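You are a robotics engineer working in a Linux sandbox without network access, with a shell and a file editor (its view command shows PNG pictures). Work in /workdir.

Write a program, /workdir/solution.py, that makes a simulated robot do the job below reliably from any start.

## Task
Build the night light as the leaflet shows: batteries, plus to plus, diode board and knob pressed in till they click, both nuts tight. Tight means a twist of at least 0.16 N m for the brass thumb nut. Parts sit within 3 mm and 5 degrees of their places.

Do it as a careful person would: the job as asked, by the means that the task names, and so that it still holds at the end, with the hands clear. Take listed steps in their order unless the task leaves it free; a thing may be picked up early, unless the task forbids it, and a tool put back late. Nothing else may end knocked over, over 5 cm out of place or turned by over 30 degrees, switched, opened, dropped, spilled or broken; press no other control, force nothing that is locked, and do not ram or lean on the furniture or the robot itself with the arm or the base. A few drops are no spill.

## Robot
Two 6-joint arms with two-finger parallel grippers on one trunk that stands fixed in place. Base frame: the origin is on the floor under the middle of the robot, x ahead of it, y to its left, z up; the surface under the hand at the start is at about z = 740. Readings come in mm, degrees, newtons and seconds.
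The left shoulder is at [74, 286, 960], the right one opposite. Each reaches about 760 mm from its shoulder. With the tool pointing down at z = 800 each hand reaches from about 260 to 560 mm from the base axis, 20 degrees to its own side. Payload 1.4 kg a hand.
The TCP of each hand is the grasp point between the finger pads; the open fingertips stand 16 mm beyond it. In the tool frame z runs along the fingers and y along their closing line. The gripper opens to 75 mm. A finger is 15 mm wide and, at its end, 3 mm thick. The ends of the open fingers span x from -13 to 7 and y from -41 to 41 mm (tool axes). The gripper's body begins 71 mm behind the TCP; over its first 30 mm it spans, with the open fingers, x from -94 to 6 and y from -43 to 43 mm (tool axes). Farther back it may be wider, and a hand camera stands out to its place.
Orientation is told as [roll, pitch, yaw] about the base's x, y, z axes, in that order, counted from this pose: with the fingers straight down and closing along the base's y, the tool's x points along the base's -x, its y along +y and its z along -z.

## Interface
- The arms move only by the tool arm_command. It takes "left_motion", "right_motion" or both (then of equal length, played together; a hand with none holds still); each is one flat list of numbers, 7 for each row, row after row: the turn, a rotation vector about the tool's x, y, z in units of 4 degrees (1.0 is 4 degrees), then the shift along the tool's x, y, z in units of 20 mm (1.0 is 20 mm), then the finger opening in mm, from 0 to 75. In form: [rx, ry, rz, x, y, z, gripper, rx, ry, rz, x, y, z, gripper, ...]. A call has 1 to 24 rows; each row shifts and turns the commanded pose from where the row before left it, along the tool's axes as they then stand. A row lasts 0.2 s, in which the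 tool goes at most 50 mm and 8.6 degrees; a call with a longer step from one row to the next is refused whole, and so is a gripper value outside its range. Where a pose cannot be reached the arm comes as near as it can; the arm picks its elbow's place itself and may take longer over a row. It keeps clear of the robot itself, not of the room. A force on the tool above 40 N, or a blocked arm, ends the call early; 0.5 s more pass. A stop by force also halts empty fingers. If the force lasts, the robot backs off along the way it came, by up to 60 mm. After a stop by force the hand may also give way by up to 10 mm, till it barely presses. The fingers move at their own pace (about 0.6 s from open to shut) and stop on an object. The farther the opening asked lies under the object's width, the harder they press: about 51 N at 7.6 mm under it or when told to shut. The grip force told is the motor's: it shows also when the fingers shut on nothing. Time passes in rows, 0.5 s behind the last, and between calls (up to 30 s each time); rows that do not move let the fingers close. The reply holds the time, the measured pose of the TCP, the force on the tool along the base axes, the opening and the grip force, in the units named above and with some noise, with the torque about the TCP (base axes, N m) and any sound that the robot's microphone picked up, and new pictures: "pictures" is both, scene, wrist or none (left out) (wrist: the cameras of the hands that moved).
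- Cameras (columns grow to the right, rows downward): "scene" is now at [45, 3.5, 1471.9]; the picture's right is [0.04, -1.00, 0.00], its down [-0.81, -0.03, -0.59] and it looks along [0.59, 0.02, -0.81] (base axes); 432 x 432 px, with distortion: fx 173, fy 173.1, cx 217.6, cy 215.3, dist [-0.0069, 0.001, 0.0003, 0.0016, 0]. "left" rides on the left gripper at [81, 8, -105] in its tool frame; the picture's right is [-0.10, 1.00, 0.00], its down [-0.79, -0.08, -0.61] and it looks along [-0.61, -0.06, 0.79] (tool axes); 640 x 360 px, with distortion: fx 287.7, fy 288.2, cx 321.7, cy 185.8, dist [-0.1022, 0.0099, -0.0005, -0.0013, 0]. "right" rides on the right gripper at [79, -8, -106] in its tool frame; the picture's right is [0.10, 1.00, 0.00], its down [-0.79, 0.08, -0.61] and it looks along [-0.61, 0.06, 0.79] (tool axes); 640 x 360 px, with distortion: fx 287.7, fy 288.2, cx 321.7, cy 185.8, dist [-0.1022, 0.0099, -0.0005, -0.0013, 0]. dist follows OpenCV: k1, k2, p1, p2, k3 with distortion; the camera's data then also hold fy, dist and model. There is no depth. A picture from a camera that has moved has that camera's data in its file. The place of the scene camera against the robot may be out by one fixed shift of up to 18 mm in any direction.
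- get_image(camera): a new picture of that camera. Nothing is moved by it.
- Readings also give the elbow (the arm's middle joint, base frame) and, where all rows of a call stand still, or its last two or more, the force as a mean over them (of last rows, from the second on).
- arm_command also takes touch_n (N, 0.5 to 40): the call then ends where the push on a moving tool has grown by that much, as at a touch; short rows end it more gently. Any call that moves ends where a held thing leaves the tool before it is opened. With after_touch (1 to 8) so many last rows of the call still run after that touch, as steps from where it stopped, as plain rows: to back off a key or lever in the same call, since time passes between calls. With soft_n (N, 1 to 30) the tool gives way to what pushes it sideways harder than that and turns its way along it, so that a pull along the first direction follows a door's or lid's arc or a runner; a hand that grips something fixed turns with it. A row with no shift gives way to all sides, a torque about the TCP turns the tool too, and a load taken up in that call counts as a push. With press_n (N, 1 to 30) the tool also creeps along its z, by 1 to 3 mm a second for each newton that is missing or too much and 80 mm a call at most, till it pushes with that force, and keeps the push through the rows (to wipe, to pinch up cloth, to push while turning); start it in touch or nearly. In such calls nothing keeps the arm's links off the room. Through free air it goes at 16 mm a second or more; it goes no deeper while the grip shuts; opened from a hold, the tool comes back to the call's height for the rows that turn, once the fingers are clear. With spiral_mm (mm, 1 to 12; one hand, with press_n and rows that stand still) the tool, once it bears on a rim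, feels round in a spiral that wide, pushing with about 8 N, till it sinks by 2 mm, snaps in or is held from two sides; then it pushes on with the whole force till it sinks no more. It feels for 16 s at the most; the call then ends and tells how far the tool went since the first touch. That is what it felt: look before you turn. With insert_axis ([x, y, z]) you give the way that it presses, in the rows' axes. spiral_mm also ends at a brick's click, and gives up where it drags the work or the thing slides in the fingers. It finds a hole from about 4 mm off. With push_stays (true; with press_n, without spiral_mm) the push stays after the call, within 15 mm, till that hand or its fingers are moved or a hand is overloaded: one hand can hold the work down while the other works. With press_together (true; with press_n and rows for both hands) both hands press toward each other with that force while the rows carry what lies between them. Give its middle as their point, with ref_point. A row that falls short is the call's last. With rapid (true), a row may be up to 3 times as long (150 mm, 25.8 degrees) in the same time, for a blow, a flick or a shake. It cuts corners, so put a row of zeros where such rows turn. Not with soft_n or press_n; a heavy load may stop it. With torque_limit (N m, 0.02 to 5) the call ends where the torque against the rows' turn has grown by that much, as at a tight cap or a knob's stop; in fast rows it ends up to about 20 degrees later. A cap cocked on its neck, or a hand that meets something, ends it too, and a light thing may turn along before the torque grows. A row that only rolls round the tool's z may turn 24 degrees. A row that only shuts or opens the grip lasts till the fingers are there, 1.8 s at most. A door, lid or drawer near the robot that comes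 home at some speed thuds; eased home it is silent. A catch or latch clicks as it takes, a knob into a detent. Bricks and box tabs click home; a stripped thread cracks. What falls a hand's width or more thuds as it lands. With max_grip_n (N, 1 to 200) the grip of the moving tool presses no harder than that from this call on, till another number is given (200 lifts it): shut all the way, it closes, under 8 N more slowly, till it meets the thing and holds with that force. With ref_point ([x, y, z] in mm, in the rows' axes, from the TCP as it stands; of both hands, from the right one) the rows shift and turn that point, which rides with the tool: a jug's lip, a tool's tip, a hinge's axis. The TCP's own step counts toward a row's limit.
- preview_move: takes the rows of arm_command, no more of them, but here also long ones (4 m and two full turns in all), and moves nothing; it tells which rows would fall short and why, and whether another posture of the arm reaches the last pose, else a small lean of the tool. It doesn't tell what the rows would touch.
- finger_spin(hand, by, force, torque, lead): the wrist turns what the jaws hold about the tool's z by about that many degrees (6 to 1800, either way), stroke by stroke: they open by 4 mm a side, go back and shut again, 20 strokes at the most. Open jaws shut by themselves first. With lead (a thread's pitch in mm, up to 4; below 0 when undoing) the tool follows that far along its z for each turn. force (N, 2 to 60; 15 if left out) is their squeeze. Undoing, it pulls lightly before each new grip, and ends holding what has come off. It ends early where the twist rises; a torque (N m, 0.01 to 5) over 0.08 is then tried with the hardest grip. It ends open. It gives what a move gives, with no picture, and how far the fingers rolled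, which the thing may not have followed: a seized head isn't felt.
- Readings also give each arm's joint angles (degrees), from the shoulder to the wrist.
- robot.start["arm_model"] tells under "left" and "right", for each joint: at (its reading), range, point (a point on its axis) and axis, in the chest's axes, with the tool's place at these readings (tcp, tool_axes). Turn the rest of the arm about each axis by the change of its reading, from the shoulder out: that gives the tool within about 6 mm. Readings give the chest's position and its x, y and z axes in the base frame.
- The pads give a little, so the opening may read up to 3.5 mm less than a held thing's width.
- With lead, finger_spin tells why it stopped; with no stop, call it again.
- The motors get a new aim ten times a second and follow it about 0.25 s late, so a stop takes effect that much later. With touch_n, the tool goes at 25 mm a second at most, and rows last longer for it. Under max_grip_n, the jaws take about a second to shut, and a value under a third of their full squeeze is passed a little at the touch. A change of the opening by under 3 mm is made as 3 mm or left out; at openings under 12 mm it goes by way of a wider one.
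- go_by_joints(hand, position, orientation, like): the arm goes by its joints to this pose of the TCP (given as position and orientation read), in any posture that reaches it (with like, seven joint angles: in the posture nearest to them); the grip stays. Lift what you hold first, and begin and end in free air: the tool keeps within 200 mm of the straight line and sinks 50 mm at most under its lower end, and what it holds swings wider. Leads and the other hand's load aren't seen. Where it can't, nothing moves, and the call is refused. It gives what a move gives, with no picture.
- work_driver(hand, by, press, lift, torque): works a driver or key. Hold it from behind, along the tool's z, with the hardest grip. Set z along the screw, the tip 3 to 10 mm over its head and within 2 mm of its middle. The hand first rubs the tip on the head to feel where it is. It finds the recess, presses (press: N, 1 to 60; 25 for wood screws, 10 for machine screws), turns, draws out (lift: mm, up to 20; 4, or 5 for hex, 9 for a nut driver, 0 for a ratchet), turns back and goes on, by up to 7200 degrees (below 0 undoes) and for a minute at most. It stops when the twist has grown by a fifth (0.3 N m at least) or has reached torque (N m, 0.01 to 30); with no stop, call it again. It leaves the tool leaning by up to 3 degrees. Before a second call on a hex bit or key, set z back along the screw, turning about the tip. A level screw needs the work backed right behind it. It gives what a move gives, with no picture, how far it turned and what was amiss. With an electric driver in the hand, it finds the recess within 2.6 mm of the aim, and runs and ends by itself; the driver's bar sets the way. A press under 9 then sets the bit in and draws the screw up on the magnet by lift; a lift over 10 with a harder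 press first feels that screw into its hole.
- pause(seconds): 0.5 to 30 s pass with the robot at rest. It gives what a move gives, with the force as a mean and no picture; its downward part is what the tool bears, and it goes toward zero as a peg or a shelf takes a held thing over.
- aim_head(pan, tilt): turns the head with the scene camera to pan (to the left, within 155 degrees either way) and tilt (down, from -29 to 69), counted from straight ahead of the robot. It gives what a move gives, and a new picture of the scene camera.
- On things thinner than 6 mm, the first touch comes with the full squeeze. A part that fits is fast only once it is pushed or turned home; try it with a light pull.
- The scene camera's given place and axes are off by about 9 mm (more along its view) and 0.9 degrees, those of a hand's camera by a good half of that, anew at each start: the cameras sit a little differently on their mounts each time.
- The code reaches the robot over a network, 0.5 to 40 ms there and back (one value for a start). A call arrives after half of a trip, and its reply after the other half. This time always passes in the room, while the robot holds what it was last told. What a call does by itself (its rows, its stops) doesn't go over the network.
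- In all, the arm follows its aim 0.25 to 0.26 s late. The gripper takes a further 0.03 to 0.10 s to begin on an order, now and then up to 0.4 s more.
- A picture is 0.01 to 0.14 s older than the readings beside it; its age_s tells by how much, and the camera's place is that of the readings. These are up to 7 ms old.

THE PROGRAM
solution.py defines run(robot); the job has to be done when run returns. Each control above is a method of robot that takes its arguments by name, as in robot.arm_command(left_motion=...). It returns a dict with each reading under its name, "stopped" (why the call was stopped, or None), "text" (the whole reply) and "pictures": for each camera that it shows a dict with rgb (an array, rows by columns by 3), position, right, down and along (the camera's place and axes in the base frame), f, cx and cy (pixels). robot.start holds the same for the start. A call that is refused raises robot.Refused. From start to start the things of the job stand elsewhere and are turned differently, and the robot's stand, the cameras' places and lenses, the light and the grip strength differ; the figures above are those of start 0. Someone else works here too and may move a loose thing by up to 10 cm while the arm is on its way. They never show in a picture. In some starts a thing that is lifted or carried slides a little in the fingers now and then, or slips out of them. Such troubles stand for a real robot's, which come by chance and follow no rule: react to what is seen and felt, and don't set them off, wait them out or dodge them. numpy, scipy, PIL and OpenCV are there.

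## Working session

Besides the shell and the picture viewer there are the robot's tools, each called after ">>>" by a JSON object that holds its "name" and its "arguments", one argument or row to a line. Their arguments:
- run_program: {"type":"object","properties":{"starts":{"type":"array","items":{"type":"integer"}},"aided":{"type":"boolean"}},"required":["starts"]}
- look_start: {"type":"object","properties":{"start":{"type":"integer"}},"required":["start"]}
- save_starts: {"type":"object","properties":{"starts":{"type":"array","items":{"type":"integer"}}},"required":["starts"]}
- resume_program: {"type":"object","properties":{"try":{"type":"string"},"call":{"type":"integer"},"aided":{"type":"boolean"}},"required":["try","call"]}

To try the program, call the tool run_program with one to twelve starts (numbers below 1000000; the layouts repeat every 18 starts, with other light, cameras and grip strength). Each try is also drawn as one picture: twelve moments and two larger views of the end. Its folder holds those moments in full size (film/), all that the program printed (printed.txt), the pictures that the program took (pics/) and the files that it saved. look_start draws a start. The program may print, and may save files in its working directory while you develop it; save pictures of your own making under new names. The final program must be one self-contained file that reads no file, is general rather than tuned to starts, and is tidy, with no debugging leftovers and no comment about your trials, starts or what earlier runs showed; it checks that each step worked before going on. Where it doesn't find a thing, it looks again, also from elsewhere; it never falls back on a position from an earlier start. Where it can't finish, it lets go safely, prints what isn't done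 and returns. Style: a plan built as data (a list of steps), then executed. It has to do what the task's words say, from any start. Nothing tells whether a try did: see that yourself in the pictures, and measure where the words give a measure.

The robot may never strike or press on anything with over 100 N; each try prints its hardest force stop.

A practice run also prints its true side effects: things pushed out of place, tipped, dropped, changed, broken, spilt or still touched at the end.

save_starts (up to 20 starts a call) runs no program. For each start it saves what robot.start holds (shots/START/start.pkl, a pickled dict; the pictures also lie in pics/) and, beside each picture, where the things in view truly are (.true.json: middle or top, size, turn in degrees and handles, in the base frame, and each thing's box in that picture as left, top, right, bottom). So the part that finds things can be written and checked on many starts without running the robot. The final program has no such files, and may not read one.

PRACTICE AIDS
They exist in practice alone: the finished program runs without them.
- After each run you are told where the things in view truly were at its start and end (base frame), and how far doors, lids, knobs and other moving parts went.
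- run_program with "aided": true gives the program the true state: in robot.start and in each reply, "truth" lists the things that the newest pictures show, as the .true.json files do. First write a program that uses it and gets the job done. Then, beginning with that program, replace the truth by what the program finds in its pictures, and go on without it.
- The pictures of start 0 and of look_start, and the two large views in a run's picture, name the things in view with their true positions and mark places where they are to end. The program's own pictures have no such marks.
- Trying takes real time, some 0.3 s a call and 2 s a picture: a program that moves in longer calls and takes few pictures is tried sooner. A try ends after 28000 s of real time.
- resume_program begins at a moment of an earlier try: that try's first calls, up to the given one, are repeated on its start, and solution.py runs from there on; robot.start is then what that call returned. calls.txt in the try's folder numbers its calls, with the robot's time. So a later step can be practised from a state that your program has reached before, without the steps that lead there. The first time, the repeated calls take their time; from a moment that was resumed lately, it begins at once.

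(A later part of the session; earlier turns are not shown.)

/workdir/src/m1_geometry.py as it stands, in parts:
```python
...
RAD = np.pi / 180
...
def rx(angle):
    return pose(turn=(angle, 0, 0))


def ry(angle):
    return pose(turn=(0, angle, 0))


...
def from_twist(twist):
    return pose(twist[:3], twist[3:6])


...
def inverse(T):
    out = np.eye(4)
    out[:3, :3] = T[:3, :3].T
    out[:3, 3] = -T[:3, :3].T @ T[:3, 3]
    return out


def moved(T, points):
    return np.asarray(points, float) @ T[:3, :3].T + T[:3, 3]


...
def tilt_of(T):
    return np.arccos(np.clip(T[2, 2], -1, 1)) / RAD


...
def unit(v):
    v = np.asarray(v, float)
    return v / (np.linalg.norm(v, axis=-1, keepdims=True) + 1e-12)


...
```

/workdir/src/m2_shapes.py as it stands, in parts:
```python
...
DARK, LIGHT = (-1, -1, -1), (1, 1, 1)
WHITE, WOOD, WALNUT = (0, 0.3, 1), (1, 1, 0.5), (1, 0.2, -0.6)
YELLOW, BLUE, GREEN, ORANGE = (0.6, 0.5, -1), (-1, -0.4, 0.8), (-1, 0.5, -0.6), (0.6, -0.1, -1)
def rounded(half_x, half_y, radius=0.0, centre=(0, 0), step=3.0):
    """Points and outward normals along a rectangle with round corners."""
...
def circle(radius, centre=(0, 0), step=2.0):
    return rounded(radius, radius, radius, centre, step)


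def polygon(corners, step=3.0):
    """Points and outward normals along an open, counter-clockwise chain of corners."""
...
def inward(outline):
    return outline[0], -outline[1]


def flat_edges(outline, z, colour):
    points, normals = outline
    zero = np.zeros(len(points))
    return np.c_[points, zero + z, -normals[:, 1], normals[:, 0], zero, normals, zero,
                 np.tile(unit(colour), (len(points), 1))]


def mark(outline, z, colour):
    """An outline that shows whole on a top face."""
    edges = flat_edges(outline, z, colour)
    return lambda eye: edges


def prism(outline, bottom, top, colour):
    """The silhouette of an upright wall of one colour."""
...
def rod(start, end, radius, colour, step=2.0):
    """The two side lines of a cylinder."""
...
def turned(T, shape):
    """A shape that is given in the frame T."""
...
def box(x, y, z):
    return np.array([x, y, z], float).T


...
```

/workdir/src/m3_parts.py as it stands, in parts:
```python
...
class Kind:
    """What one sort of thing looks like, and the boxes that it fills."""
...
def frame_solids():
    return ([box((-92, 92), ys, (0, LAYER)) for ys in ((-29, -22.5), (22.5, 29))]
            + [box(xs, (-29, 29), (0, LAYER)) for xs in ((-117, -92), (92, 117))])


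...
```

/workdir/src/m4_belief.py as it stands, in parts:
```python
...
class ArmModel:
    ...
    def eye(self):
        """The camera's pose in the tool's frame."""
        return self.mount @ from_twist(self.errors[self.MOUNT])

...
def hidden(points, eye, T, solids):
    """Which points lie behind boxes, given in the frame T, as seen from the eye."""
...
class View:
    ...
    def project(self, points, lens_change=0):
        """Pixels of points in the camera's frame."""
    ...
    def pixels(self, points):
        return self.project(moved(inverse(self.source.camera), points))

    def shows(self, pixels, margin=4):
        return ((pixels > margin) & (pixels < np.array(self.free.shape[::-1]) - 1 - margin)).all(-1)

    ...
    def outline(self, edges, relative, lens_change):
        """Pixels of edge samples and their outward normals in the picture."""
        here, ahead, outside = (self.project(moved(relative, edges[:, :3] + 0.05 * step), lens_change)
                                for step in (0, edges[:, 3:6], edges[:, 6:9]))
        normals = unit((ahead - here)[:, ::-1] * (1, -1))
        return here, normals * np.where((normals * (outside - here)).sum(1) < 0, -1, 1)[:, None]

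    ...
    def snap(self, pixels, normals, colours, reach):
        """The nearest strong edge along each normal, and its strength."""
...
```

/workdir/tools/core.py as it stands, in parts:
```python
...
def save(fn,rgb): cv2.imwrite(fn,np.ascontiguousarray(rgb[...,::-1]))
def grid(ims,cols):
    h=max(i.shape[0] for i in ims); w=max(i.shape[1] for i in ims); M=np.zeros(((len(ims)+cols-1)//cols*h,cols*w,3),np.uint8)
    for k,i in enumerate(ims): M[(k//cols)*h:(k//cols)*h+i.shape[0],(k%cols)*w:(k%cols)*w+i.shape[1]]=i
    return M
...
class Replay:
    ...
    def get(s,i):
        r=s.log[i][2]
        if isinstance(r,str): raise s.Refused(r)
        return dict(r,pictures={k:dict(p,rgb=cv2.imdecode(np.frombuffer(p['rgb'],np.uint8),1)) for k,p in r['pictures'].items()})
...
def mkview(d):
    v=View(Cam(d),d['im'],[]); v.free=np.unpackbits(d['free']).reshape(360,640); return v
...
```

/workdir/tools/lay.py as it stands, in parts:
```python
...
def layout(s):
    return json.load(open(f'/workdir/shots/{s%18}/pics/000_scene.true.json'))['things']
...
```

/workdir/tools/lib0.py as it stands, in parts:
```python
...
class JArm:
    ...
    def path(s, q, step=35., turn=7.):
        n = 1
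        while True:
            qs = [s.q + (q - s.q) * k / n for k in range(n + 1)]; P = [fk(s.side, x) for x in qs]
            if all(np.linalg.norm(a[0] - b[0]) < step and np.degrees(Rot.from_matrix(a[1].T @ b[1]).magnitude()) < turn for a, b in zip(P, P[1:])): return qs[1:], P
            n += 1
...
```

```bash
cd /workdir; cat tools/t_common.py tools/t1.py tools/t2.py tools/t3.py tools/lay.py tools/pics.py; cat tools/b8.py
```

```text
# ---- test helpers (aided)
KINDS={'night light base':BASE,'walnut frame':WALNUT_FRAME,'white acrylic frame':WHITE_FRAME,'slotted top plate':TOP,'diode board':DIODE,'dimmer knob':KNOB,'blue battery':BATTERY,'brass thumb nut':NUT,'orange acrylic pane':ORANGE_PANE,'green acrylic pane':GREEN_PANE,'blue acrylic pane':BLUE_PANE,
 'pane parts board':PANE_BOARD,'frame parts board':FRAME_BOARD}
def truth_pose(t):
    c=t['centre']; n=t['name']
    if n=='night light base': return at(c[0],c[1],743,t['yaw'])
    return at(c[0],c[1],c[2]-(0 if n=='blue battery' else t['size'][2]/2),t['yaw'])
class W: pass
def setup(robot,lay):
    w=W(); w.robot=robot; w.B=Belief(); w.things=[]
    w.arms={s:Arm(robot,w.B,s) for s in ('left','right')}; w.by={}
    for t in lay:
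        if t['name'] in KINDS:
            x=Thing(w.B,KINDS[t['name']]); x.full=t['name']; x.put(truth_pose(t),[1.5,1.5,.7,1,1,1] if x.kind is not BASE else [1,1,.3,.05,.05,.5]); w.things.append(x); w.by.setdefault(x.name,[]).append(x)
    w.base=w.by['base'][0]; w.seen=[x for x in w.things if x.kind.shapes]
    return w
def look(w,a,things,fingers=False,quiet=False):
    v=View(a,a.reply['pictures'][a.side],w.things); res=[]
    if fingers: v.track(Fingers(a)); v.draw_mask()
    for x in things:
        f=v.fit(x); ok=v.track(x); res.append(f'{x.name[:6]}:'+(f'{f.share:.2f}/{f.count}/{f.surprise:.1f}' if f else '-')+('' if ok else '!'))
    if not quiet: print(f' [{w.robot.n}]',' '.join(res))
    return v
def travel(w,a,T,**kw): a.follow(route(a,joints_for(a.sign,T),w.things),**kw)
def gaze(a,target,dist,yaw,tilt=0):
    R=rz(yaw)@DOWN@ry(tilt); ray=unit([0,-.3,1]); c=R@a.eye
    return shifted(R,target-moved(c,ray*dist))
def park(w,a,**kw): travel(w,a,at(290,a.sign*400,950,a.sign*20)@DOWN,**kw)
def calibrate(w,a):
    a.anchor(); d=w.base.position-shoulder(a.sign); phi=np.arctan2(d[1],d[0])/RAD
    for k,(dist,yaw,tilt) in enumerate(((280,0,0),(220,70,0),(200,-70,0),(190,20,15),(170,-30,-10))):
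        T=gaze(a,w.base.position,dist,phi+yaw,tilt)
        if a.room(T)<3: continue
        travel(w,a,T,picture=True,grip=75 if k!=1 else 32); look(w,a,[w.base],fingers=k<3,quiet=True)
    print(a.side,a.errors[:19])
def tr(w,a,name,near=None):
    c=[t for t in a.reply.get('truth') or [] if t['name']==name]
    if not c: return None
    t=min(c,key=lambda t:np.linalg.norm(np.array(t['centre'])-a.pose[:3,3])); return t['centre'],t['yaw'],t['tilt']
def force(a): return np.array(a.reply[a.side+'_ft_force'])
def sounds(a): return [l for l in a.reply['text'].split('\n') if 'sound' in l or 'click' in l or 'heard' in l]
def pick(w,a,x,g,gap=8,squeeze=0,**kw):
    T=x.pose@g.tool; travel(w,a,shifted(T,(0,0,45)),picture=True,grip=min(75,g.width+2*gap)); look(w,a,[x])
    for h in (20,0):
        a.glide(shifted(x.pose@g.tool,(0,0,h)),step=6,picture=True); look(w,a,[x]); print('  err',to_twist(inverse(x.pose@g.tool)@a.pose))
    a.set_grip(squeeze,**kw); a.set_grip(squeeze); print('  grip',a.opening,a.reply[a.side+'_grip_force'])
    assert abs(a.opening-g.width)<4
    rel=inverse(a.pose)@x.pose; rel[1,3]=(inverse(g.tool))[1,3]
    x.put(a.pose@rel,[1,.5,1,1.5,2,1.5],holder=a,frame=a.pose); a.load=x
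    a.glide(shifted(a.pose,(0,0,30)),step=6,picture=True); look(w,a,[x]); print('  in hand',to_twist(x.local@g.tool),a.opening)
def choose(w,a,x,grasps,goals,gap=8):
    best=None
    for g in grasps:
        for goal in goals:
            Ts=np.array([x.pose@g.tool,shifted(x.pose@g.tool,(0,0,45)),w.base.pose@goal@g.tool,shifted(w.base.pose@goal@g.tool,(0,0,45))])
            room=a.room(Ts).min()
            if room<2: continue
            c=clearance(Ts[:2],hand_spheres(min(75,g.width+2*gap)),[t for t in w.things if t is not x],table=False).min()
            sc=g.cost+max(0,10-room)*.3+max(0,2-c)
            if best is None or sc<best[0]: best=(sc,g,goal,room,c)
    print('choose',x.name,best[0],best[1].tilt,best[3:]); return best[1:3]
def off(w,x,goal): return to_twist(inverse(w.base.pose@goal)@x.pose)
def aim(w,x,goal,h): return shifted(w.base.pose@goal,(0,0,h))@inverse(x.local)
def approach(w,a,x,goal,hs):
    travel(w,a,aim(w,x,goal,hs[0]),picture=True); look(w,a,[w.base,x]); print('  off',off(w,x,goal))
    for h in hs[1:]:
        a.glide(aim(w,x,goal,h),step=4,picture=True); look(w,a,[w.base,x]); print('  h',h,'off',off(w,x,goal),force(a))
def press(w,a,x,goal,fs):
    for f in fs:
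        T=aim(w,x,goal,0); path=a.straight(T,3); path=np.r_[path,path[-1:],path[-1:]]
        a.follow(path,extra=a.bearing(path[-1],(w.base.pose@goal)[:3,3],(0,0,-f)),learn=False,picture=True); x.loosen([.3,.1,.5,.3,1,.3],a.pose)
        look(w,a,[w.base,x]); print('  f',f,'off',off(w,x,goal),force(a),sounds(a),tr(w,a,x.full),'hand',to_twist(x.local)[:3])
def release(w,a,x,width,gap=2.5,up=45):
    a.follow([a.joints],learn=False); a.set_grip(width+2*gap); x.put(x.pose,[.5,.5,1,1,1,1],holder=w.base); a.load=None
    a.glide(shifted(a.pose,(0,0,up)),step=6,picture=True); look(w,a,[w.base,x]); print('  released',to_twist(x.local),tr(w,a,x.full),tr(w,a,'night light base'))
def run(robot):
    w=setup(robot,LAY); L,R=w.arms['left'],w.arms['right']
    calibrate(w,L); park(w,L); calibrate(w,R); a=R
    for x,v,u in zip(w.by['battery'][::-1],(11.5,-11.5),(-13,14)):
        gs=[Grasp((u,0,-3.5),yaw,t,14) for yaw in (0,180) for t in (0,-10,10,-20,20)]
        g,goal=choose(w,a,x,gs,[at(-62,v,DECK+7+1)],3.5); pick(w,a,x,g,3.5 if u>0 else 8)
        approach(w,a,x,goal,(45,30,20,14)); press(w,a,x,goal,(0,4,8,14,20,26)); release(w,a,x,14,2)
    x=w.by['diode board'][0]
    gs=[Grasp((0,0,2.5),yaw,t,42) for yaw in (0,180) for t in (0,-10,10,-20,20)]
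    g,goal=choose(w,a,x,gs,[at(41,0,DECK,0),at(41,0,DECK,180)]); pick(w,a,x,g)
    approach(w,a,x,goal,(50,30,20,13)); press(w,a,x,goal,(0,4,8,14,20,26)); release(w,a,x,42,4)
    for yaw in (-30,60,130):
        T=gaze(a,w.base.position,170,yaw,0)
        if a.room(T)>2: travel(w,a,T,picture=True,grip=75); look(w,a,w.seen)
    for x in w.by['battery']+w.by['diode board']: print(x.name,to_twist(x.local))
def run(robot):
    w=setup(robot,LAY); rng=np.random.default_rng(1)
    for side in ('left','right'):
        a=w.arms[side]; calibrate(w,a)
        for x in w.things:
            if 'board' in x.name and x.kind is not DIODE: continue
            if x is not w.base and (x.position[1]>200)!=(side=='left'): continue
            n=0; Ts=[]
            for k in range(300):
                lo,hi=x.kind.solids[:,0].min(0),x.kind.solids[:,1].max(0); c=(lo+hi)/2+(hi-lo)*rng.uniform(-.4,.4,3)
                R=rz(rng.uniform(-180,180))@DOWN@rx(rng.uniform(-25,25))@ry(rng.uniform(-25,30)); ray=unit([rng.uniform(-.1,.1),rng.uniform(-.35,-.05),1])
                T=shifted(R,moved(x.pose,c)-moved(R@a.eye,ray*rng.uniform(145,175)))
                if a.room(T)<4 or clearance(T,hand_spheres(75),w.things)[0]<11: continue
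                Ts.append(T)
                if len(Ts)>=(14 if x is w.base else 8): break
            for T in sorted(Ts,key=lambda T:joints_for(a.sign,T)[5]):
                try: travel(w,a,T,picture=True,grip=75)
                except Trouble as e: print(e); continue
                look(w,a,[t for t in w.things if t.kind in (BASE,TOP,PANE_BOARD,FRAME_BOARD,NUT,KNOB)],quiet=True)
            print(side,x.name,robot.n)
        park(w,a)
import json,glob,pickle,sys
def layout(s):
    return json.load(open(f'/workdir/shots/{s%18}/pics/000_scene.true.json'))['things']
SH={'night light base':'B','walnut frame':'Wa','white acrylic frame':'Wh','slotted top plate':'T','diode board':'D','dimmer knob':'K','blue battery':'b','brass thumb nut':'n','pane parts board':'PB','frame parts board':'FB'}
if __name__=='__main__':
  for s in range(18):
    st=pickle.load(open(f'/workdir/shots/{s}/start.pkl','rb'))
    print(s,' '.join(f"{SH[t['name']]}({t['centre'][0]:.0f},{t['centre'][1]:.0f}"+(f",{t['yaw']:.0f}" if SH[t['name']] not in 'Kn' else '')+(f",t{t['tilt']}" if t['tilt']>1 else '')+')' for t in layout(s) if t['name'] in SH))
  print([k for k in st], st['chest position'], st['chest axes'])
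# pics.py run cols scale crop(x0,y0,x1,y1|-) idx...   montage of logged pictures by call index
from core import *
R=Replay(glob.glob('/workdir/runs/'+sys.argv[1]+'*')[0]); cols=int(sys.argv[2]); sc=float(sys.argv[3]); crop=[0,0,640,360] if sys.argv[4]=='-' else [int(x) for x in sys.argv[4].split(',')]
have=[i for i,l in enumerate(R.log) if not isinstance(l[2],str) and l[2]['pictures']]; out=[]
for a in sys.argv[5:]:
    idx=[i for i in have if int(a.split(':')[0])<=i<=int(a.split(':')[1])] if ':' in a else [min(have,key=lambda i:abs(i-int(a)))]
    for i in idx:
        for k,p in R.get(i)['pictures'].items():
            o=cv2.resize(p['rgb'][crop[1]:crop[3],crop[0]:crop[2]],None,fx=sc,fy=sc,interpolation=cv2.INTER_CUBIC if sc>1 else cv2.INTER_AREA)
            o=(255*(o/255.)**.8).astype(np.uint8); cv2.putText(o,f'{i}{k[0]}',(2,12),0,.45,(255,0,0),1); out.append(o)
save('/workdir/view/a.png',grid(out,cols))
from core import *
from lay import layout
KINDS['pane parts board']=PANE_BOARD; KINDS['frame parts board']=FRAME_BOARD
views=[]
for run,st in (('014',5),('015',11)):
    d=glob.glob(f'runs/{run}*')[0]; R=Replay(d); seg=[l.split() for l in open(d+'/printed.txt') if l.split()[-1].isdigit()]; seg=[(int(s[-1]),' '.join(s[1:-1])) for s in seg]
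    B=Belief(); arms={s:ArmModel(B,s,R.start,R.start['pictures'][s]) for s in ('left','right')}; th=[]
    for t in layout(st):
        if t['name'] in KINDS: x=Thing(B,KINDS[t['name']]); x.T0=truth_pose(t); x.tl=1 if t['tilt']>1 else .02; th.append(x)
    for rep in range(2):
      for x in th: x.put(x.T0,[1,1,.3+x.tl,5*x.tl,5*x.tl,1]); x.bad=0
      for i in range(1,len(R.log)):
        if isinstance(R.log[i][2],str) or not R.log[i][2]['pictures']: continue
        r=R.get(i); side=list(r['pictures'])[0]; a=arms[side]; a.take_reading(r); im=r['pictures'][side]; v=View(a,im,th)
        if rep==0: v.track(Fingers(a),.8); v.draw_mask()
        k=min([j for j,s in enumerate(seg) if s[0]>=i]+[len(seg)-1]); name=seg[k][1]; n=0
        for x in sorted(th,key=lambda x:-len(x.kind.edges(np.array([0,-99,99.])))):
            if x.kind in (BATTERY,DIODE,WALNUT_FRAME,WHITE_FRAME) and x.name!=name: continue
            ok=v.track(x,.65); n+=bool(ok)
            if ok is False and np.linalg.norm(x.position-a.pose[:3,3])<250: x.loosen([3,3,0,0,0,1])
        if rep:
            x=min([x for x in th if x.name==name],key=lambda x:np.linalg.norm(x.position-a.pose[:3,3])); f=v.fit(x)
            if f and f.share>.5: views.append(dict(run=run,inst=(run,k),name=name,side=side,im=im,rel=inverse(a.camera),lens=a.lens.copy(),free=np.packbits(v.free),T=a.camera@f.relative,n=n,share=f.share,T0=x.T0))
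      print(run,[arms[s].errors[:19] for s in arms])
import collections
for k in sorted({(v['inst'],v['name']) for v in views}):
    V=[v for v in views if v['inst']==k[0]]; print(k,len(V),np.mean([v['share'] for v in V]).round(2),np.mean([to_twist(inverse(v['T0'])@v['T']) for v in V],0))
pickle.dump(views,open('view/partviews.pkl','wb'))
out=[]
for name in ('nut','knob','battery'):
    V=[v for v in views if v['name']==name]; V.sort(key=lambda v:unit(inverse(v['rel'])[:3,3]-v['T'][:3,3])[2])
    for d in V[:5]:
        v=mkview(d); u=v.pixels(moved(d['T'],(0,0,7 if name!='battery' else 0))).astype(int); h=50 if name!='battery' else 60
        o=cv2.getRectSubPix(v.rgb,(2*h,2*h),(float(u[0]),float(u[1]))); out.append((255*(cv2.resize(o,(300,300),interpolation=cv2.INTER_CUBIC)/255)**.7).astype(np.uint8)[::-1,::-1])
save('view/a.png',grid(out,5))
```

View /workdir/start0/pics/000_scene.png

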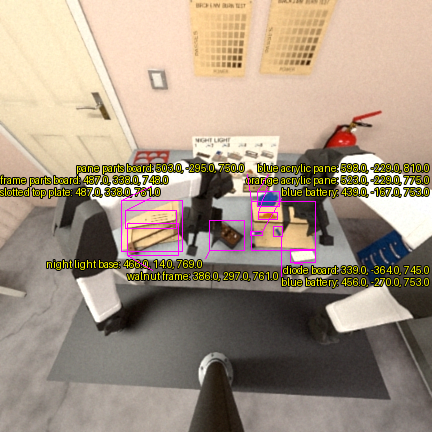

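```bash
cd /workdir; cat > tools/c0.py <<'E'
from core import *
views=pickle.load(open('view/partviews.pkl','rb'))
import collections
print(collections.Counter(v['name'] for v in views))
out=[]
for name in ('nut','knob','battery','diode board'):
    V=[v for v in views if v['name']==name]; V.sort(key=lambda v:unit(inverse(v['rel'])[:3,3]-v['T'][:3,3])[2])
    print(name,[round(float(np.degrees(np.arcsin(unit(inverse(v['rel'])[:3,3]-v['T'][:3,3])[2])))) for v in V])
    for d in V[:4]:
        v=mkview(d); u=v.pixels(moved(d['T'],(0,0,7 if name!='battery' else 0))).astype(int); h=45 if name in('nut','knob') else 60 if name=='battery' else 110
        o=cv2.getRectSubPix(v.rgb,(2*h,2*h),(float(u[0]),float(u[1]))); out.append((255*(cv2.resize(o,(330,330),interpolation=cv2.INTER_CUBIC)/255)**.7).astype(np.uint8)[::-1,::-1])
save('view/a.png',grid(out,4))
E
python3 tools/c0.py; python3 tools/lay.py; python3 -c "
import sys; sys.path.insert(0,'tools')
from lay import layout
for t in layout(17): print(t)"
```

```text
Counter({'base': 55, 'battery': 32, 'nut': 28, 'top plate': 16, 'orange pane': 16, 'blue pane': 16, 'diode board': 16, 'knob': 16, 'white frame': 15, 'green pane': 14, 'walnut frame': 3})
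nut [39, 46, 47, 53, 56, 58, 58, 60, 63, 65, 68, 70, 71, 72, 74, 77, 78, 79, 80, 82, 82, 82, 82, 82, 82, 83, 84, 85]
knob [42, 45, 47, 48, 50, 50, 51, 53, 59, 61, 64, 65, 66, 70, 74, 77]
battery [40, 42, 43, 44, 46, 49, 49, 50, 52, 53, 54, 56, 58, 59, 60, 62, 64, 64, 64, 67, 68, 69, 72, 73, 75, 76, 78, 80, 83, 83, 84, 85]
diode board [38, 43, 46, 50, 53, 54, 55, 58, 60, 61, 62, 67, 70, 74, 76, 82]
0 B(466,14,51) Wa(386,297,121) Wh(588,418,116,t12) T(487,338,-76) D(339,-364,-78) K(375,-150) b(439,-167,103) b(456,-270,18) n(664,-342) n(449,-429) PB(503,-295,-90) FB(487,338,-76)
1 B(386,109,157) Wa(364,348,107,t4) Wh(553,425,-87) T(463,421,-87) D(304,-331,52,t5) K(313,-119,t19) b(399,-176,81) b(319,-160,176,t13) n(440,-238) n(430,-345) PB(453,-195,-90) FB(463,421,-87)
2 B(347,91,-137) Wa(213,494,-83,t14) Wh(435,442,-72,t3) T(327,400,-89) D(218,-297,-7,t6) K(218,-151,t32) b(244,-203,160) b(273,-70,2,t75) n(514,-279) n(331,-281) PB(353,-245,-90) FB(327,400,-89)
3 B(482,1,-159) Wa(397,324,-99,t17) Wh(614,367,79,t11) T(516,347,-95) D(450,-340,142) K(444,-244) b(442,-162,62) b(403,-205,-90) n(372,-448) n(340,-349) PB(503,-295,-90) FB(516,347,-95)
4 B(412,142,155) Wa(326,485,-93,t11) Wh(550,528,-85,t13) T(433,468,-93) D(353,-315,92) K(331,-175) b(419,-190,91) b(337,-123,-84) n(357,-225) n(414,-263) PB(446,-202,-84) FB(433,468,-93)
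5 B(419,187,-60) Wa(293,470,-89) Wh(522,517,-115,t4) T(393,527,94,t4) D(282,-300,-26,t9) K(377,-13) b(305,-110,177) b(294,-20,-84) n(378,-302) n(237,-168) FB(383,472,-89) PB(403,-145,-90)
6 B(447,39,137) Wa(366,334,80) Wh(587,385,-68,t4) T(477,323,-86) D(354,-425,76,t7) K(552,-148) b(337,-272,-83,t107) b(405,-174,22) PB(503,-295,-90) FB(477,323,-86)
7 B(472,153,131) Wa(421,585,-94) Wh(633,550,-73,t11) T(518,489,-90) D(460,-226,116) K(463,-22) b(377,-25,155) b(393,-116,156) n(344,-286) n(334,-165) FB(518,489,-90) PB(503,-145,-90)
8 B(307,125,-167) Wa(234,441,79) Wh(437,393,-104) T(341,408,73) D(277,-399,-2,t8) K(245,-227) b(325,-74,-176,t84) b(237,-171,-68) n(197,-262) PB(353,-245,-90) FB(349,415,-104)
9 B(392,24,-111) Wa(383,331,-89) Wh(585,403,81,t15) T(473,333,-89) D(342,-410,-25) K(426,-150,t20) b(340,-188,-173) b(361,-259,47) n(290,-311) n(613,-347) PB(453,-295,-90) FB(473,333,-89)
10 B(507,39,25) Wa(426,285,-89) Wh(606,287,-89) T(516,286,-89) D(367,-451,177) K(366,-285,t24) b(491,-180,-92) b(400,-163,-27) n(468,-340) n(384,-352) PB(503,-295,-90) FB(516,286,-89)
11 B(513,44,175) Wa(409,336,-101) Wh(586,303,-101) T(498,319,-101) D(394,-396,93) K(416,-302) b(377,-269,177) b(298,-217,102,t112) n(338,-333) n(479,-424) PB(503,-295,-90) FB(498,319,-101)
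12 B(349,76,172) Wa(288,472,-68,t15) Wh(503,440,-89) T(413,421,-85) D(303,-334,-113,t6) K(387,-115) b(353,-105,-90) b(297,-49,89,t10) n(234,-216) PB(403,-195,-90) FB(413,421,-85)
13 B(453,-36,-66) Wa(423,274,-83) Wh(602,296,-83) T(505,364,88,t4) D(347,-395,-116,t5) K(487,-311) b(448,-223,-141) b(384,-287,163) n(647,-409) n(475,-435) FB(512,285,-83) PB(503,-345,-90)
14 B(417,213,-12) Wa(288,554,90,t17) Wh(497,513,92) T(400,502,-90) D(264,-161,116,t7) K(388,-103) b(382,-31,-109) b(307,0,-175) n(322,-302) n(390,-171) PB(403,-145,-90) FB(400,502,-90)
15 B(413,6,96) Wa(334,362,103,t17) Wh(592,453,88,t18) T(486,353,93) D(321,-424,121,t16) K(400,-274) b(442,-250,-87) b(353,-205,-90) n(441,-428) PB(453,-295,-90) FB(465,367,-89)
16 B(460,33,6) Wa(367,319,97,t18) Wh(634,453,101,t18) T(485,453,-78,t4) D(386,-384,83,t7) K(419,-207) b(453,-115,-93) b(389,-126,-156) n(377,-284) n(462,-395) PB(503,-245,-90)
17 B(366,-11,167) Wa(306,451,-86,t14) Wh(503,332,-97) T(414,343,-97) D(329,-362,81) K(336,-151) b(399,-223,101) b(269,-157,-148) n(233,-311) n(244,-435) PB(416,-328,-87) FB(414,343,-97)
['stopped', 'text', 'time_s', 'left_position', 'left_orientation', 'left_ft_force', 'left_torque', 'left_opening', 'left_grip_force', 'left_joint angles', 'left_elbow', 'right_position', 'right_orientation', 'right_ft_force', 'right_torque', 'right_opening', 'right_grip_force', 'right_joint angles', 'right_elbow', 'chest position', 'chest axes', 'head pan, tilt', 'pictures', 'arm_model'] [0.0, 0.2, 960.2] [[1.0, 0.0, 0.0], [0.0, 1.0, 0.0], [0.0, 0.0, 1.0]]
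{'name': 'night light base', 'centre': [366.0, -11.0, 769.0], 'size': [250.0, 90.0, 59.0], 'yaw': 167.0, 'tilt': 0, 'foot_top_z': [740.0, 799.0], 'box': [210, 196, 254, 259]}
{'name': 'walnut frame', 'centre': [306.0, 451.0, 755.0], 'size': [234.0, 58.0, 10.0], 'yaw': -86.0, 'tilt': 14, 'foot_top_z': [740.0, 771.0], 'box': [82, 214, 143, 232]}
{'name': 'white acrylic frame', 'centre': [503.0, 332.0, 761.0], 'size': [234.0, 58.0, 10.0], 'yaw': -97.0, 'tilt': 0, 'foot_top_z': [756.0, 766.0], 'box': [128, 173, 184, 196]}
{'name': 'slotted top plate', 'centre': [414.0, 343.0, 761.0], 'size': [234.0, 58.0, 10.0], 'yaw': -97.0, 'tilt': 0, 'foot_top_z': [756.0, 766.0], 'box': [118, 189, 177, 214]}
{'name': 'orange acrylic pane', 'centre': [432.0, -261.0, 775.0], 'size': [92.0, 4.0, 59.0], 'yaw': -87.0, 'tilt': 0, 'foot_top_z': [746.0, 805.0], 'box': [288, 210, 314, 218]}
{'name': 'green acrylic pane', 'centre': [514.0, -385.0, 793.0], 'size': [92.0, 4.0, 94.0], 'yaw': -87.0, 'tilt': 0, 'foot_top_z': [746.0, 840.0], 'box': [330, 192, 346, 203]}
{'name': 'blue acrylic pane', 'centre': [507.0, -257.0, 810.0], 'size': [92.0, 4.0, 128.0], 'yaw': -87.0, 'tilt': 0, 'foot_top_z': [746.0, 874.0], 'box': [287, 182, 318, 201]}
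{'name': 'diode board', 'centre': [329.0, -362.0, 751.0], 'size': [96.0, 42.0, 10.0], 'yaw': 81.0, 'tilt': 0, 'foot_top_z': [746.0, 756.0], 'box': [314, 237, 344, 255]}
{'name': 'dimmer knob', 'centre': [336.0, -151.0, 747.0], 'size': [20.0, 20.0, 15.0], 'yaw': -100.0, 'tilt': 0, 'foot_top_z': [740.0, 755.0], 'box': [267, 234, 273, 240]}
{'name': 'blue battery', 'centre': [399.0, -223.0, 753.0], 'size': [50.0, 14.0, 14.0], 'yaw': 101.0, 'tilt': 0, 'foot_top_z': [746.0, 760.0], 'box': [283, 221, 297, 226]}
{'name': 'blue battery', 'centre': [269.0, -157.0, 747.0], 'size': [50.0, 14.0, 14.0], 'yaw': -148.0, 'tilt': 0, 'foot_top_z': [740.0, 754.0], 'box': [266, 247, 277, 261]}
{'name': 'brass thumb nut', 'centre': [233.0, -311.0, 747.0], 'size': [24.0, 24.0, 14.0], 'yaw': 168.0, 'tilt': 0, 'foot_top_z': [740.0, 754.0], 'box': [313, 267, 321, 274]}
{'name': 'brass thumb nut', 'centre': [244.0, -435.0, 747.0], 'size': [24.0, 24.0, 14.0], 'yaw': 56.0, 'tilt': 0, 'foot_top_z': [740.0, 754.0], 'box': [350, 269, 358, 276]}
{'name': 'pane parts board', 'centre': [416.0, -328.0, 750.0], 'size': [270.0, 260.0, 20.0], 'yaw': -87.0, 'tilt': 0, 'foot_top_z': [740.0, 760.0], 'box': [279, 192, 360, 260]}
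{'name': 'frame parts board', 'centre': [414.0, 343.0, 748.0], 'size': [270.0, 260.0, 16.0], 'yaw': -97.0, 'tilt': 0, 'foot_top_z': [740.0, 756.0], 'box': [103, 173, 190, 241]}
```

View /workdir/view/a.png

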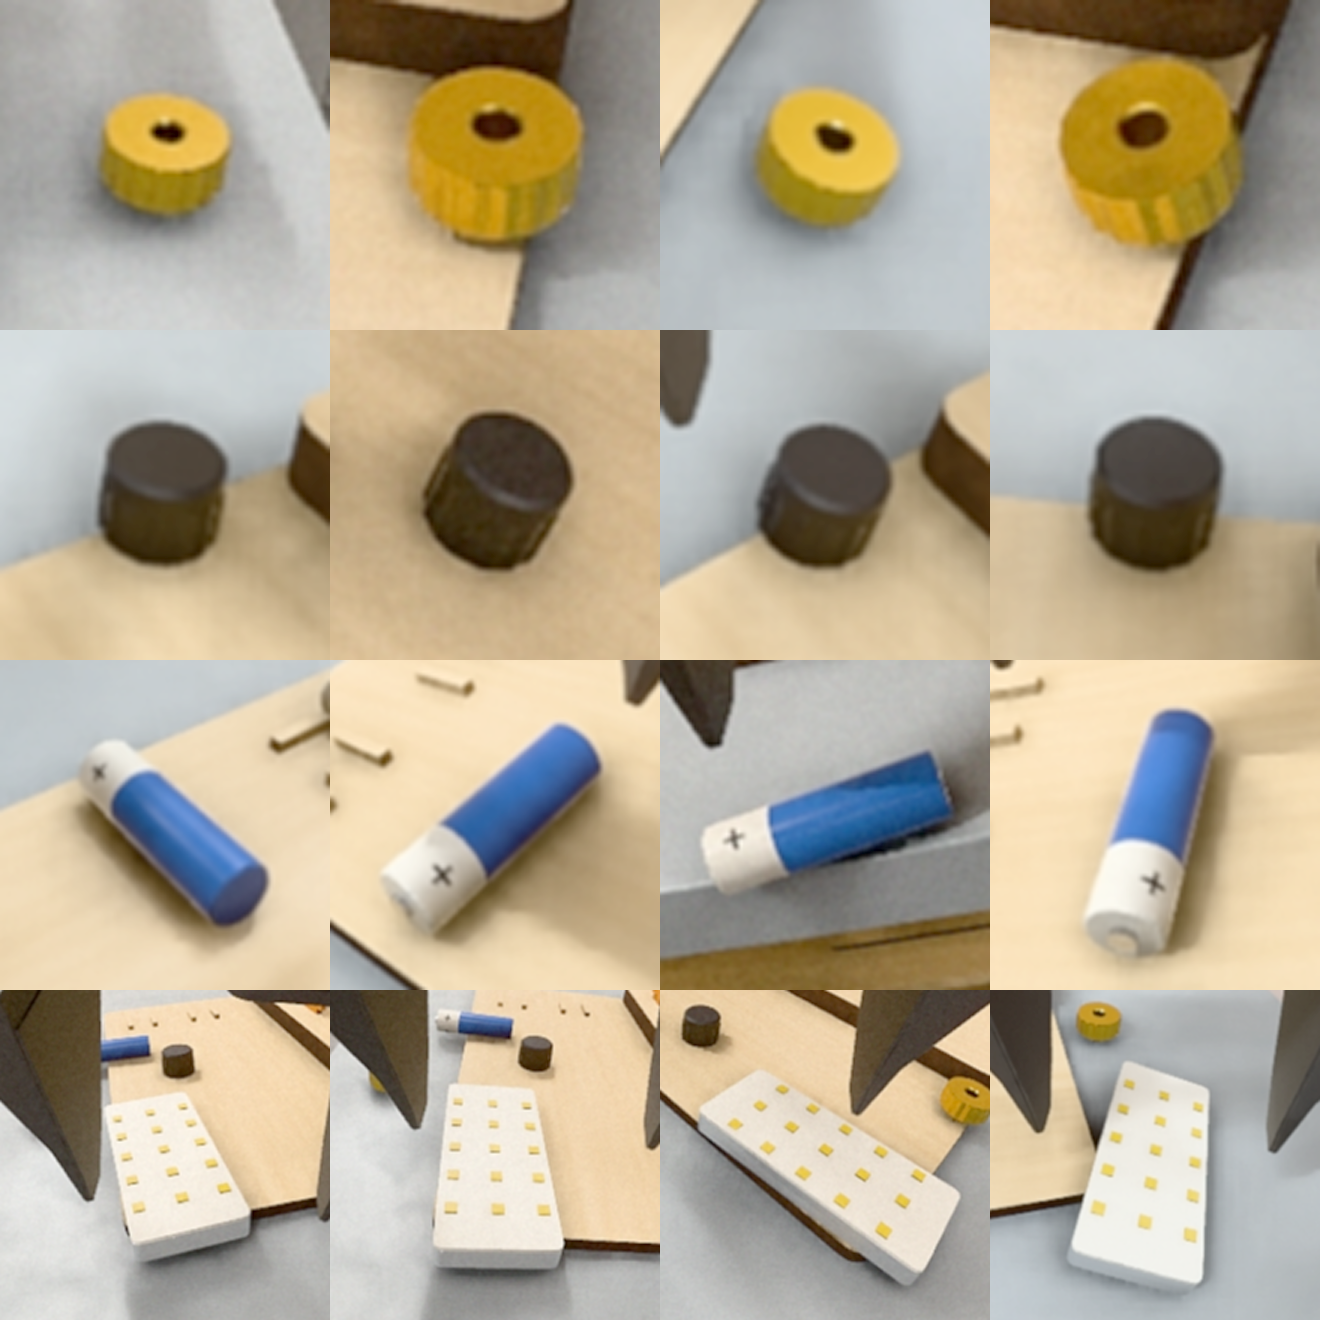

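```bash
cd /workdir; cat > tools/ba.py <<'E'
from core import *
def ba(V,make,p0,sig,cam=(.4,.4,.4,.1,.1,.1),rounds=4,pose_sig=(5,5,5,8,8,5),verbose=True):
    """V: views with rel (world->camera), T, inst.  make(p)->Kind"""
    names=list(p0); p=np.array([p0[k] for k in names],float); pin=p.copy(); sig=np.array([sig.get(k,2.) for k in names])
    insts=sorted({d['inst'] for d in V}); Ti={i:[d['T'] for d in V if d['inst']==i][0].copy() for i in insts}
    for d in V: d['v']=mkview(d); d['c']=np.zeros(6); d['R']=d['rel']@d['T']
    n=len(p); N=n+6*len(insts)+6*len(V); xi={i:np.zeros(6) for i in insts}
    for r in range(rounds*2):
        K=make(dict(zip(names,p))); Ks=[make(dict(zip(names,p+1e-3*e))) for e in np.eye(n)]
        H=np.zeros((N,N)); g=np.zeros(N); res=[]; tot=0
        for k,d in enumerate(V):
            v=d['v']; i=d['inst']; f=lambda c,x: from_twist(c)@d['rel']@Ti[i]@from_twist(x)
            rel=f(d['c'],xi[i]); srel=d['R'] if r==0 else rel; eye=inverse(rel)[:3,3]; e=K.edges(eye)
            px,nr=v.outline(e,srel,0); ok=v.shows(px); ok[ok]=v.free[tuple(px[ok].round().astype(int).T[::-1])]>0
            if K.spins is None: ok&=~hidden(e[:,:3],eye,np.eye(4),K.solids)
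            if ok.sum()<10: continue
            tg,st=v.snap(px[ok],nr[ok],e[ok,9:],3 if r<3 else 2); nr=nr[ok]
            F=lambda e,rel:((v.project(moved(rel,e[ok,:3]))-tg)*nr).sum(1)
            err=F(e,rel); J=np.zeros((len(err),N))
            for j in range(n):
                e2=Ks[j].edges(eye)
                if len(e2)==len(e): J[:,j]=np.clip((F(e2,rel)-err)/1e-3,-20,20)
            a=n+6*insts.index(i); b=n+6*len(insts)+6*k
            for j,u in enumerate(np.eye(6)*1e-3): J[:,a+j]=(F(e,f(d['c'],xi[i]+u))-err)/1e-3; J[:,b+j]=(F(e,f(d['c']+u,xi[i]))-err)/1e-3
            w=np.where(st>1.5,np.minimum(st/6,1),0)/(1+(err/(6 if r==0 else 1 if r<3 else .4))**2)/(.09*max(1,len(err)/40))
            H+=J.T@(J*w[:,None]); g+=J.T@(w*err); res+=list(err[st>1.5]); tot+=len(err); d['fit']=rel
        S=np.r_[sig,np.tile(pose_sig,len(insts)),np.tile(cam,len(V))]; x=np.r_[p-pin,np.concatenate([xi[i] for i in insts]),np.concatenate([d['c'] for d in V])]
        H+=np.diag(1/S**2); g+=x/S**2; s=-np.linalg.solve(H,g); p+=s[:n]
        for k,i in enumerate(insts): xi[i]+=s[n+6*k:n+6*k+6]
        for k,d in enumerate(V): d['c']+=s[n+6*len(insts)+6*k:][:6]
    res=np.array(res); sd=np.sqrt(np.diag(np.linalg.inv(H)))[:n]
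    print(K.name,'med',np.median(abs(res)).round(3),'share',((abs(res)<.8).sum()/tot).round(2),' '.join(f'{k}={a:.2f}±{b:.2f}' for k,a,b in zip(names,p,sd)))
    if verbose:
        for i in insts: T0=[d for d in V if d['inst']==i][0]['T0']; T=Ti[i]@from_twist(xi[i]); print('   ',i,T[:3,3]-T0[:3,3],'tilt',tilt_of(T).round(1),'z',T[2,3].round(2))
    return K
def show(V,K,size=300,h=45,ctr=(0,0,5)):
    out=[]
    for d in V:
        if 'fit' not in d: continue
        v=d['v']; rel=d['fit']; u=v.project(moved(rel,ctr)); s=size/2/h; o=cv2.getRectSubPix(v.rgb,(2*h,2*h),(float(u[0]),float(u[1]))); o=(255*(cv2.resize(o,(size,size),interpolation=cv2.INTER_CUBIC)/255)**.7).astype(np.uint8)
        e=K.edges(inverse(rel)[:3,3]); px,nr=v.outline(e,rel,0); k=v.shows(px); px,nr,e=px[k],nr[k],e[k]; tg,st=v.snap(px,nr,e[:,9:],2); ok=(st>1.5)&(abs(((tg-px)*nr).sum(1))<.6)
        for q,k in zip((px-u+h)*s-.5,ok): cv2.circle(o,(int(round(q[0])),int(round(q[1]))),1,(0,255,0) if k else (255,0,0),-1)
        out.append(o[::-1,::-1])
    return out
def load(name):
    V=[v for v in pickle.load(open('view/partviews.pkl','rb')) if v['name']==name]; V.sort(key=lambda v:unit(inverse(v['rel'])[:3,3]-v['T'][:3,3])[2]); return V
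E
cat > tools/c1.py <<'E'
from ba import *
def C(r,n=48,c=(0,0)):
    a=(np.arange(n)+.5)/n*2*np.pi; N=np.c_[np.cos(a),np.sin(a)]; return N*r+c,N
def nut(p):
    k=Kind('nut',[prism(C(p['r']),p['low'],14,YELLOW),rod((0,0,p['low']+1),(0,0,13),p['r'],YELLOW,5),mark(C(p['h'],20),p['hz'],DARK)],[],spins=2); return k
def knob(p):
    lo,hi=flat_edges(C(p['rl']),p['low'],DARK),flat_edges(C(p['r']),15,DARK)
    def f(eye):
        fc=(unit(eye-hi[:,:3])*hi[:,6:9]).sum(1); return np.r_[lo[fc>.06],hi[fc<0]]
    return Kind('knob',[f,rod((0,0,2),(0,0,8),p['rs'],DARK,3)],[],spins=2)
out=[]
V=load('nut'); K=ba(V,nut,dict(r=12,low=4,h=3.2,hz=14),{}); out+=show(V[:12:3],K)
V=load('knob'); K=ba(V,knob,dict(r=9.5,rl=10,rs=10,low=0),{}); out+=show(V[:12:3],K)
def bat(p):
    lying=ry(90)
    def rim(x,r,colour,way,on_skyline):
        ring=flat_edges(C(7,30),0,colour); radial=ring[:,6:9]@lying[:3,:3].T
        edges=np.c_[radial*r+(x,0,0),np.cross((1,0,0),radial),np.tile((way,0,0),(len(ring),1)),ring[:,9:]]
        def seen(eye):
            facing=(unit(eye-edges[:,:3])*radial).sum(1)
            if on_skyline and (eye[0]-x)*way>0: return np.c_[edges[:,:6],radial,edges[:,9:]][facing<-0.35]
            return edges[facing>0.35]
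        return seen
    return Kind('battery',[rod((-23,0,0),(8,0,0),p['r'],BLUE),rod((11,0,0),(22,0,0),p['rw'],WHITE),rim(-25,p['re'],BLUE,-1,True),rim(p['m'],p['r'],BLUE,1,False),rim(p['e'],p['re'],WHITE,1,True)],[],spins=0)
V=load('battery'); K=ba(V,bat,dict(r=7,rw=7,re=7,m=9.5,e=23.5),{}); out+=show(V[:16:4],K,h=60,ctr=(0,0,0))
def dio(p):
    lamps=[mark(rounded(p['l'],p['l'],0,(x*p['px'],y*p['py']),4),p['lz'],YELLOW) for x in (-2,-1,0,1,2) for y in (-1,0,1)]
    return Kind('diode',lamps+[prism(rounded(p['a'],p['b'],p['c']),p['low'],10,WHITE)],[box((-48,48),(-21,21),(0,9))])
V=load('diode board'); K=ba(V,dio,dict(l=2.25,px=16,py=16,lz=10,a=48,b=21,c=3,low=0),{}); out+=show(V[:12:3],K,h=110)
save('view/a.png',grid(out,4))
E
python3 tools/c1.py
```

```text
nut med 0.158 share 0.92 r=11.55±0.02 low=4.36±0.09 h=3.29±0.01 hz=13.63±0.06
    ('014', 12) [-8.93 -3.5   1.86] tilt 3.2 z 741.86
    ('014', 13) [-8.79 -4.    0.4 ] tilt 1.4 z 740.4
    ('015', 12) [  3.01 -46.11   0.38] tilt 1.3 z 740.38
    ('015', 13) [ 9.01 10.47  0.05] tilt 1.8 z 746.05
knob med 0.093 share 0.98 r=9.56±0.03 rl=9.69±0.03 rs=9.89±0.03 low=1.31±0.08
    ('014', 9) [-1.34 -4.35 -1.32] tilt 0.2 z 744.18
    ('015', 9) [ 5.18  9.75 -0.77] tilt 0.3 z 744.73
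battery med 0.128 share 0.95 r=6.82±0.01 rw=7.25±0.02 re=6.73±0.05 m=9.67±0.06 e=23.78±0.08
    ('014', 10) [-2.6  -3.91  0.62] tilt 0.4 z 753.62
    ('014', 11) [-2.   -3.31  0.6 ] tilt 0.1 z 753.6
    ('015', 10) [3.74 8.86 1.22] tilt 0.5 z 754.22
    ('015', 11) [2.75 5.76 1.03] tilt 0.3 z 748.03
diode med 0.09 share 0.94 l=2.20±0.01 px=15.96±0.03 py=15.97±0.03 lz=10.60±0.06 a=47.92±0.09 b=21.07±0.04 c=3.46±0.12 low=0.01±0.12
    ('014', 8) [-6.32 -5.95  1.58] tilt 8.9 z 744.58
    ('015', 8) [8.04 7.45 1.01] tilt 0.2 z 747.01
```

View /workdir/view/a.png

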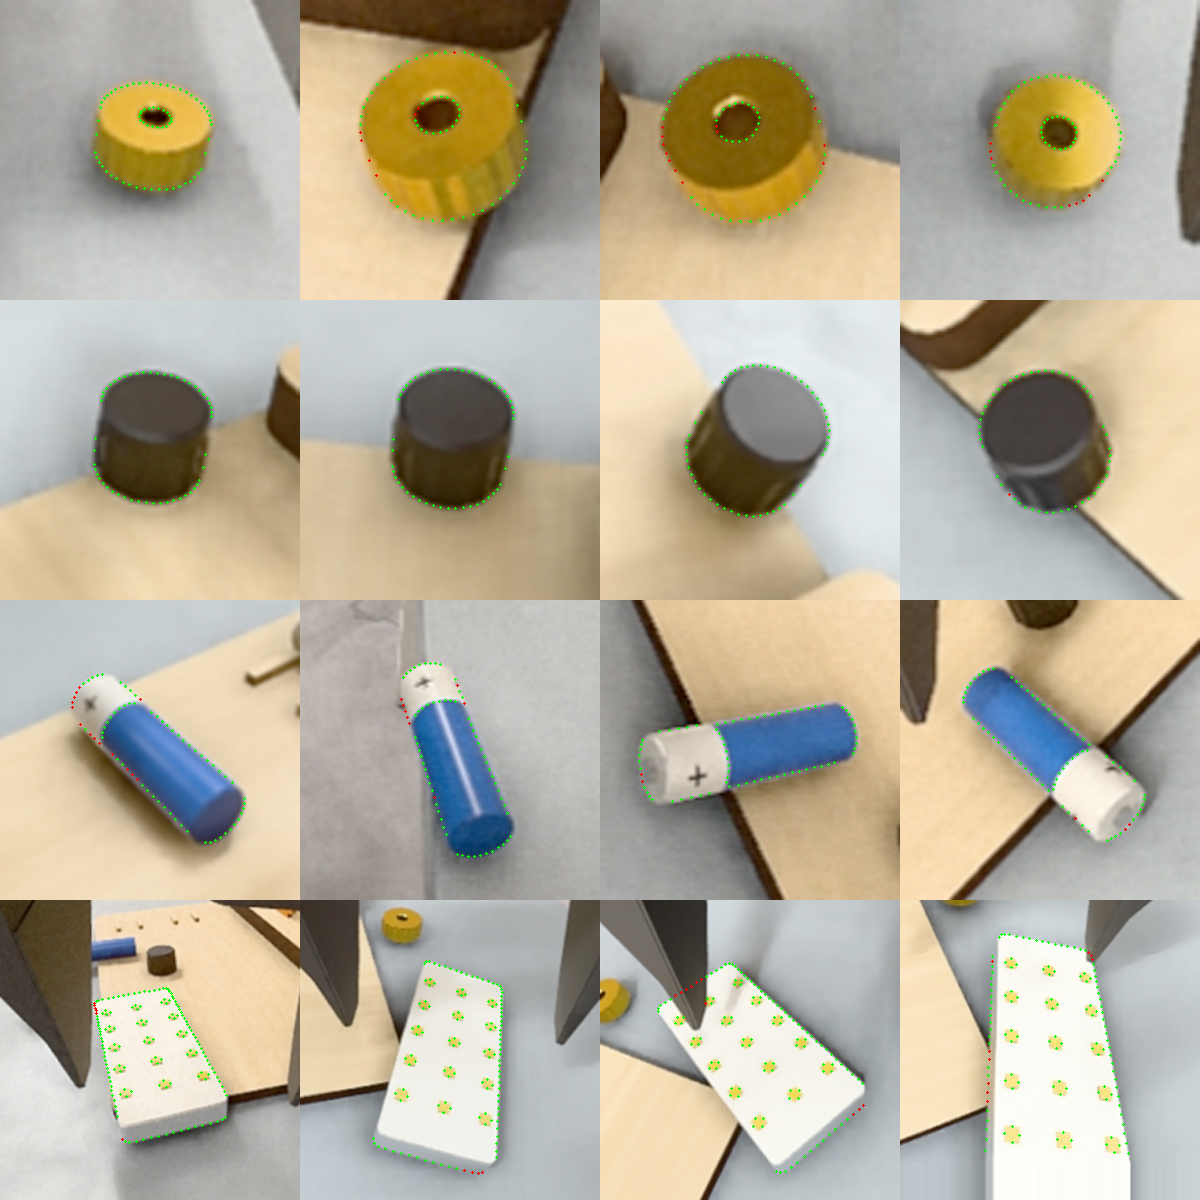

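```bash
cd /workdir; cat > tools/c2.py <<'E'
from ba import *
out=[]
def fr(face,whole):
    def mk(p):
        rims=(rounded(p['a'],p['b'],p['c']),inward(rounded(p['ia'],p['ib'])))
        sh=[prism(r,p['low'],10,whole) for r in rims]+([mark(r,10,face) for r in rims] if face else [])
        return Kind('frame',sh+[mark(circle(p['h'],(x*p['hx'],0),1.5),p['hz'],DARK) for x in (-1,1)],frame_solids())
    return mk
P=dict(a=117,b=29,c=8,ia=92,ib=22.5,low=0,h=3.3,hx=104,hz=10)
V=load('white frame'); K=ba(V,fr(None,WHITE),P,{}); out+=show(V[:12:4],K,size=420,h=170)
V=load('walnut frame'); K=ba(V,fr(WALNUT,DARK),P,{}); out+=show(V,K,size=420,h=170)
def top(p):
    slots=[mark(rounded(p['sl'],p['sw'],0,(p['sx'],y*p['sp']),2.5),10,DARK) for y in (-1,0,1)]
    return Kind('top',[mark(rounded(p['a'],p['b'],p['c']),10,WOOD),mark(circle(p['k'],(p['kx'],0),1.5),10,DARK)]+slots+[mark(circle(p['h'],(x*p['hx'],0),1.5),10,DARK) for x in (-1,1)],[box((-117,117),(-29,29),(0,10))])
V=load('top plate'); K=ba(V,top,dict(a=117,b=29,c=8,h=3.3,hx=104,k=4.4,kx=-24,sl=40,sw=2.15,sx=41,sp=16),{}); out+=show(V[:12:4],K,size=420,h=170)
for n,col,o in (('orange pane',ORANGE,None),('green pane',GREEN,dict(z1=48,x2=32,z2=78,x3=21,z3=55,z4=94)),('blue pane',BLUE,dict(z1=83,x2=31,z2=105,x3=21,z3=97,z4=128))):
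    V=load(n)
    if o: mk=lambda p:Kind(n,[turned(rx(90),prism(polygon((lambda h:h+[(-x,z) for x,z in h[-2::-1]])([(p['w'],18),(p['w'],p['z1']),(p['x2'],p['z2']),(p['x3'],p['z3']),(0,p['z4'])])),-p['t'],p['t'],col))],[box((-1,1),(-1,1),(0,1))]); K=ba(V,mk,dict(w=46,t=2,**o),dict(z4=.01))
    else: mk=lambda p:Kind(n,[turned(rx(90),prism(polygon((lambda h:h+[(-x,z) for x,z in h[-2::-1]])([(p['w'],18),(p['w'],p['z1'])]+[(p['r']*np.cos(a*RAD),59-p['r']+p['r']*np.sin(a*RAD)) for a in range(10,91,10)])),-p['t'],p['t'],col))],[box((-1,1),(-1,1),(0,1))]); K=ba(V,mk,dict(w=46,t=2,z1=33,r=26),{})
    out+=show(V[:1],K,size=420,h=150,ctr=(0,0,50))
save('view/a.png',grid(out,3))
E
python3 tools/c2.py
```

```text
frame med 0.167 share 0.9 a=116.78±0.24 b=28.62±0.05 c=10.21±0.18 ia=92.12±0.21 ib=23.00±0.05 low=-0.04±0.08 h=2.93±0.04 hx=103.94±0.23 hz=9.71±0.10
    ('014', 2) [ 5.88 -5.89  1.2 ] tilt 3.9 z 746.2
    ('015', 2) [-9.5   8.18  1.82] tilt 0.2 z 757.82
frame med 0.095 share 0.72 a=116.80±0.39 b=28.93±0.09 c=10.24±0.43 ia=91.83±0.33 ib=23.38±0.08 low=0.18±0.10 h=3.09±0.11 hx=103.86±0.39 hz=10.07±0.20
    ('014', 1) [ 6.03 -3.03  0.49] tilt 0.3 z 756.49
    ('015', 1) [-9.83 10.06 -0.83] tilt 0.2 z 755.17
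top med 0.123 share 0.97 a=117.12±0.15 b=29.11±0.04 c=10.51±0.22 h=3.03±0.05 hx=104.01±0.14 k=4.31±0.03 kx=-24.08±0.10 sl=40.09±0.08 sw=1.94±0.01 sx=39.94±0.09 sp=15.99±0.02
    ('014', 3) [ -8.64 -27.91  -0.81] tilt 3.5 z 753.19
    ('015', 3) [-10.39   8.39  -0.73] tilt 0.3 z 755.27
orange pane med 0.137 share 0.8 w=45.87±0.09 t=1.94±0.03 z1=30.57±0.13 r=27.02±0.08
    ('014', 5) [-1.23 -5.39 -0.67] tilt 0.4 z 744.83
    ('015', 5) [2.81 8.58 0.02] tilt 0.6 z 745.52
green pane med 0.101 share 0.81 w=45.59±0.10 t=2.11±0.03 z1=46.74±0.25 x2=32.86±0.08 z2=77.74±0.16 x3=20.87±0.07 z3=52.02±0.21 z4=94.00±0.01
    ('014', 6) [-3.68 -6.56 -0.3 ] tilt 0.2 z 745.7
    ('015', 6) [ 6.59 12.97  2.53] tilt 0.2 z 748.53
blue pane med 0.061 share 0.94 w=45.93±0.09 t=1.99±0.03 z1=82.16±0.17 x2=31.94±0.08 z2=104.07±0.13 x3=21.98±0.07 z3=94.23±0.15 z4=128.00±0.01
    ('014', 7) [-1.74 -7.16  0.64] tilt 0.1 z 746.64
    ('015', 7) [ 3.68 12.88  1.58] tilt 0.3 z 747.58
```

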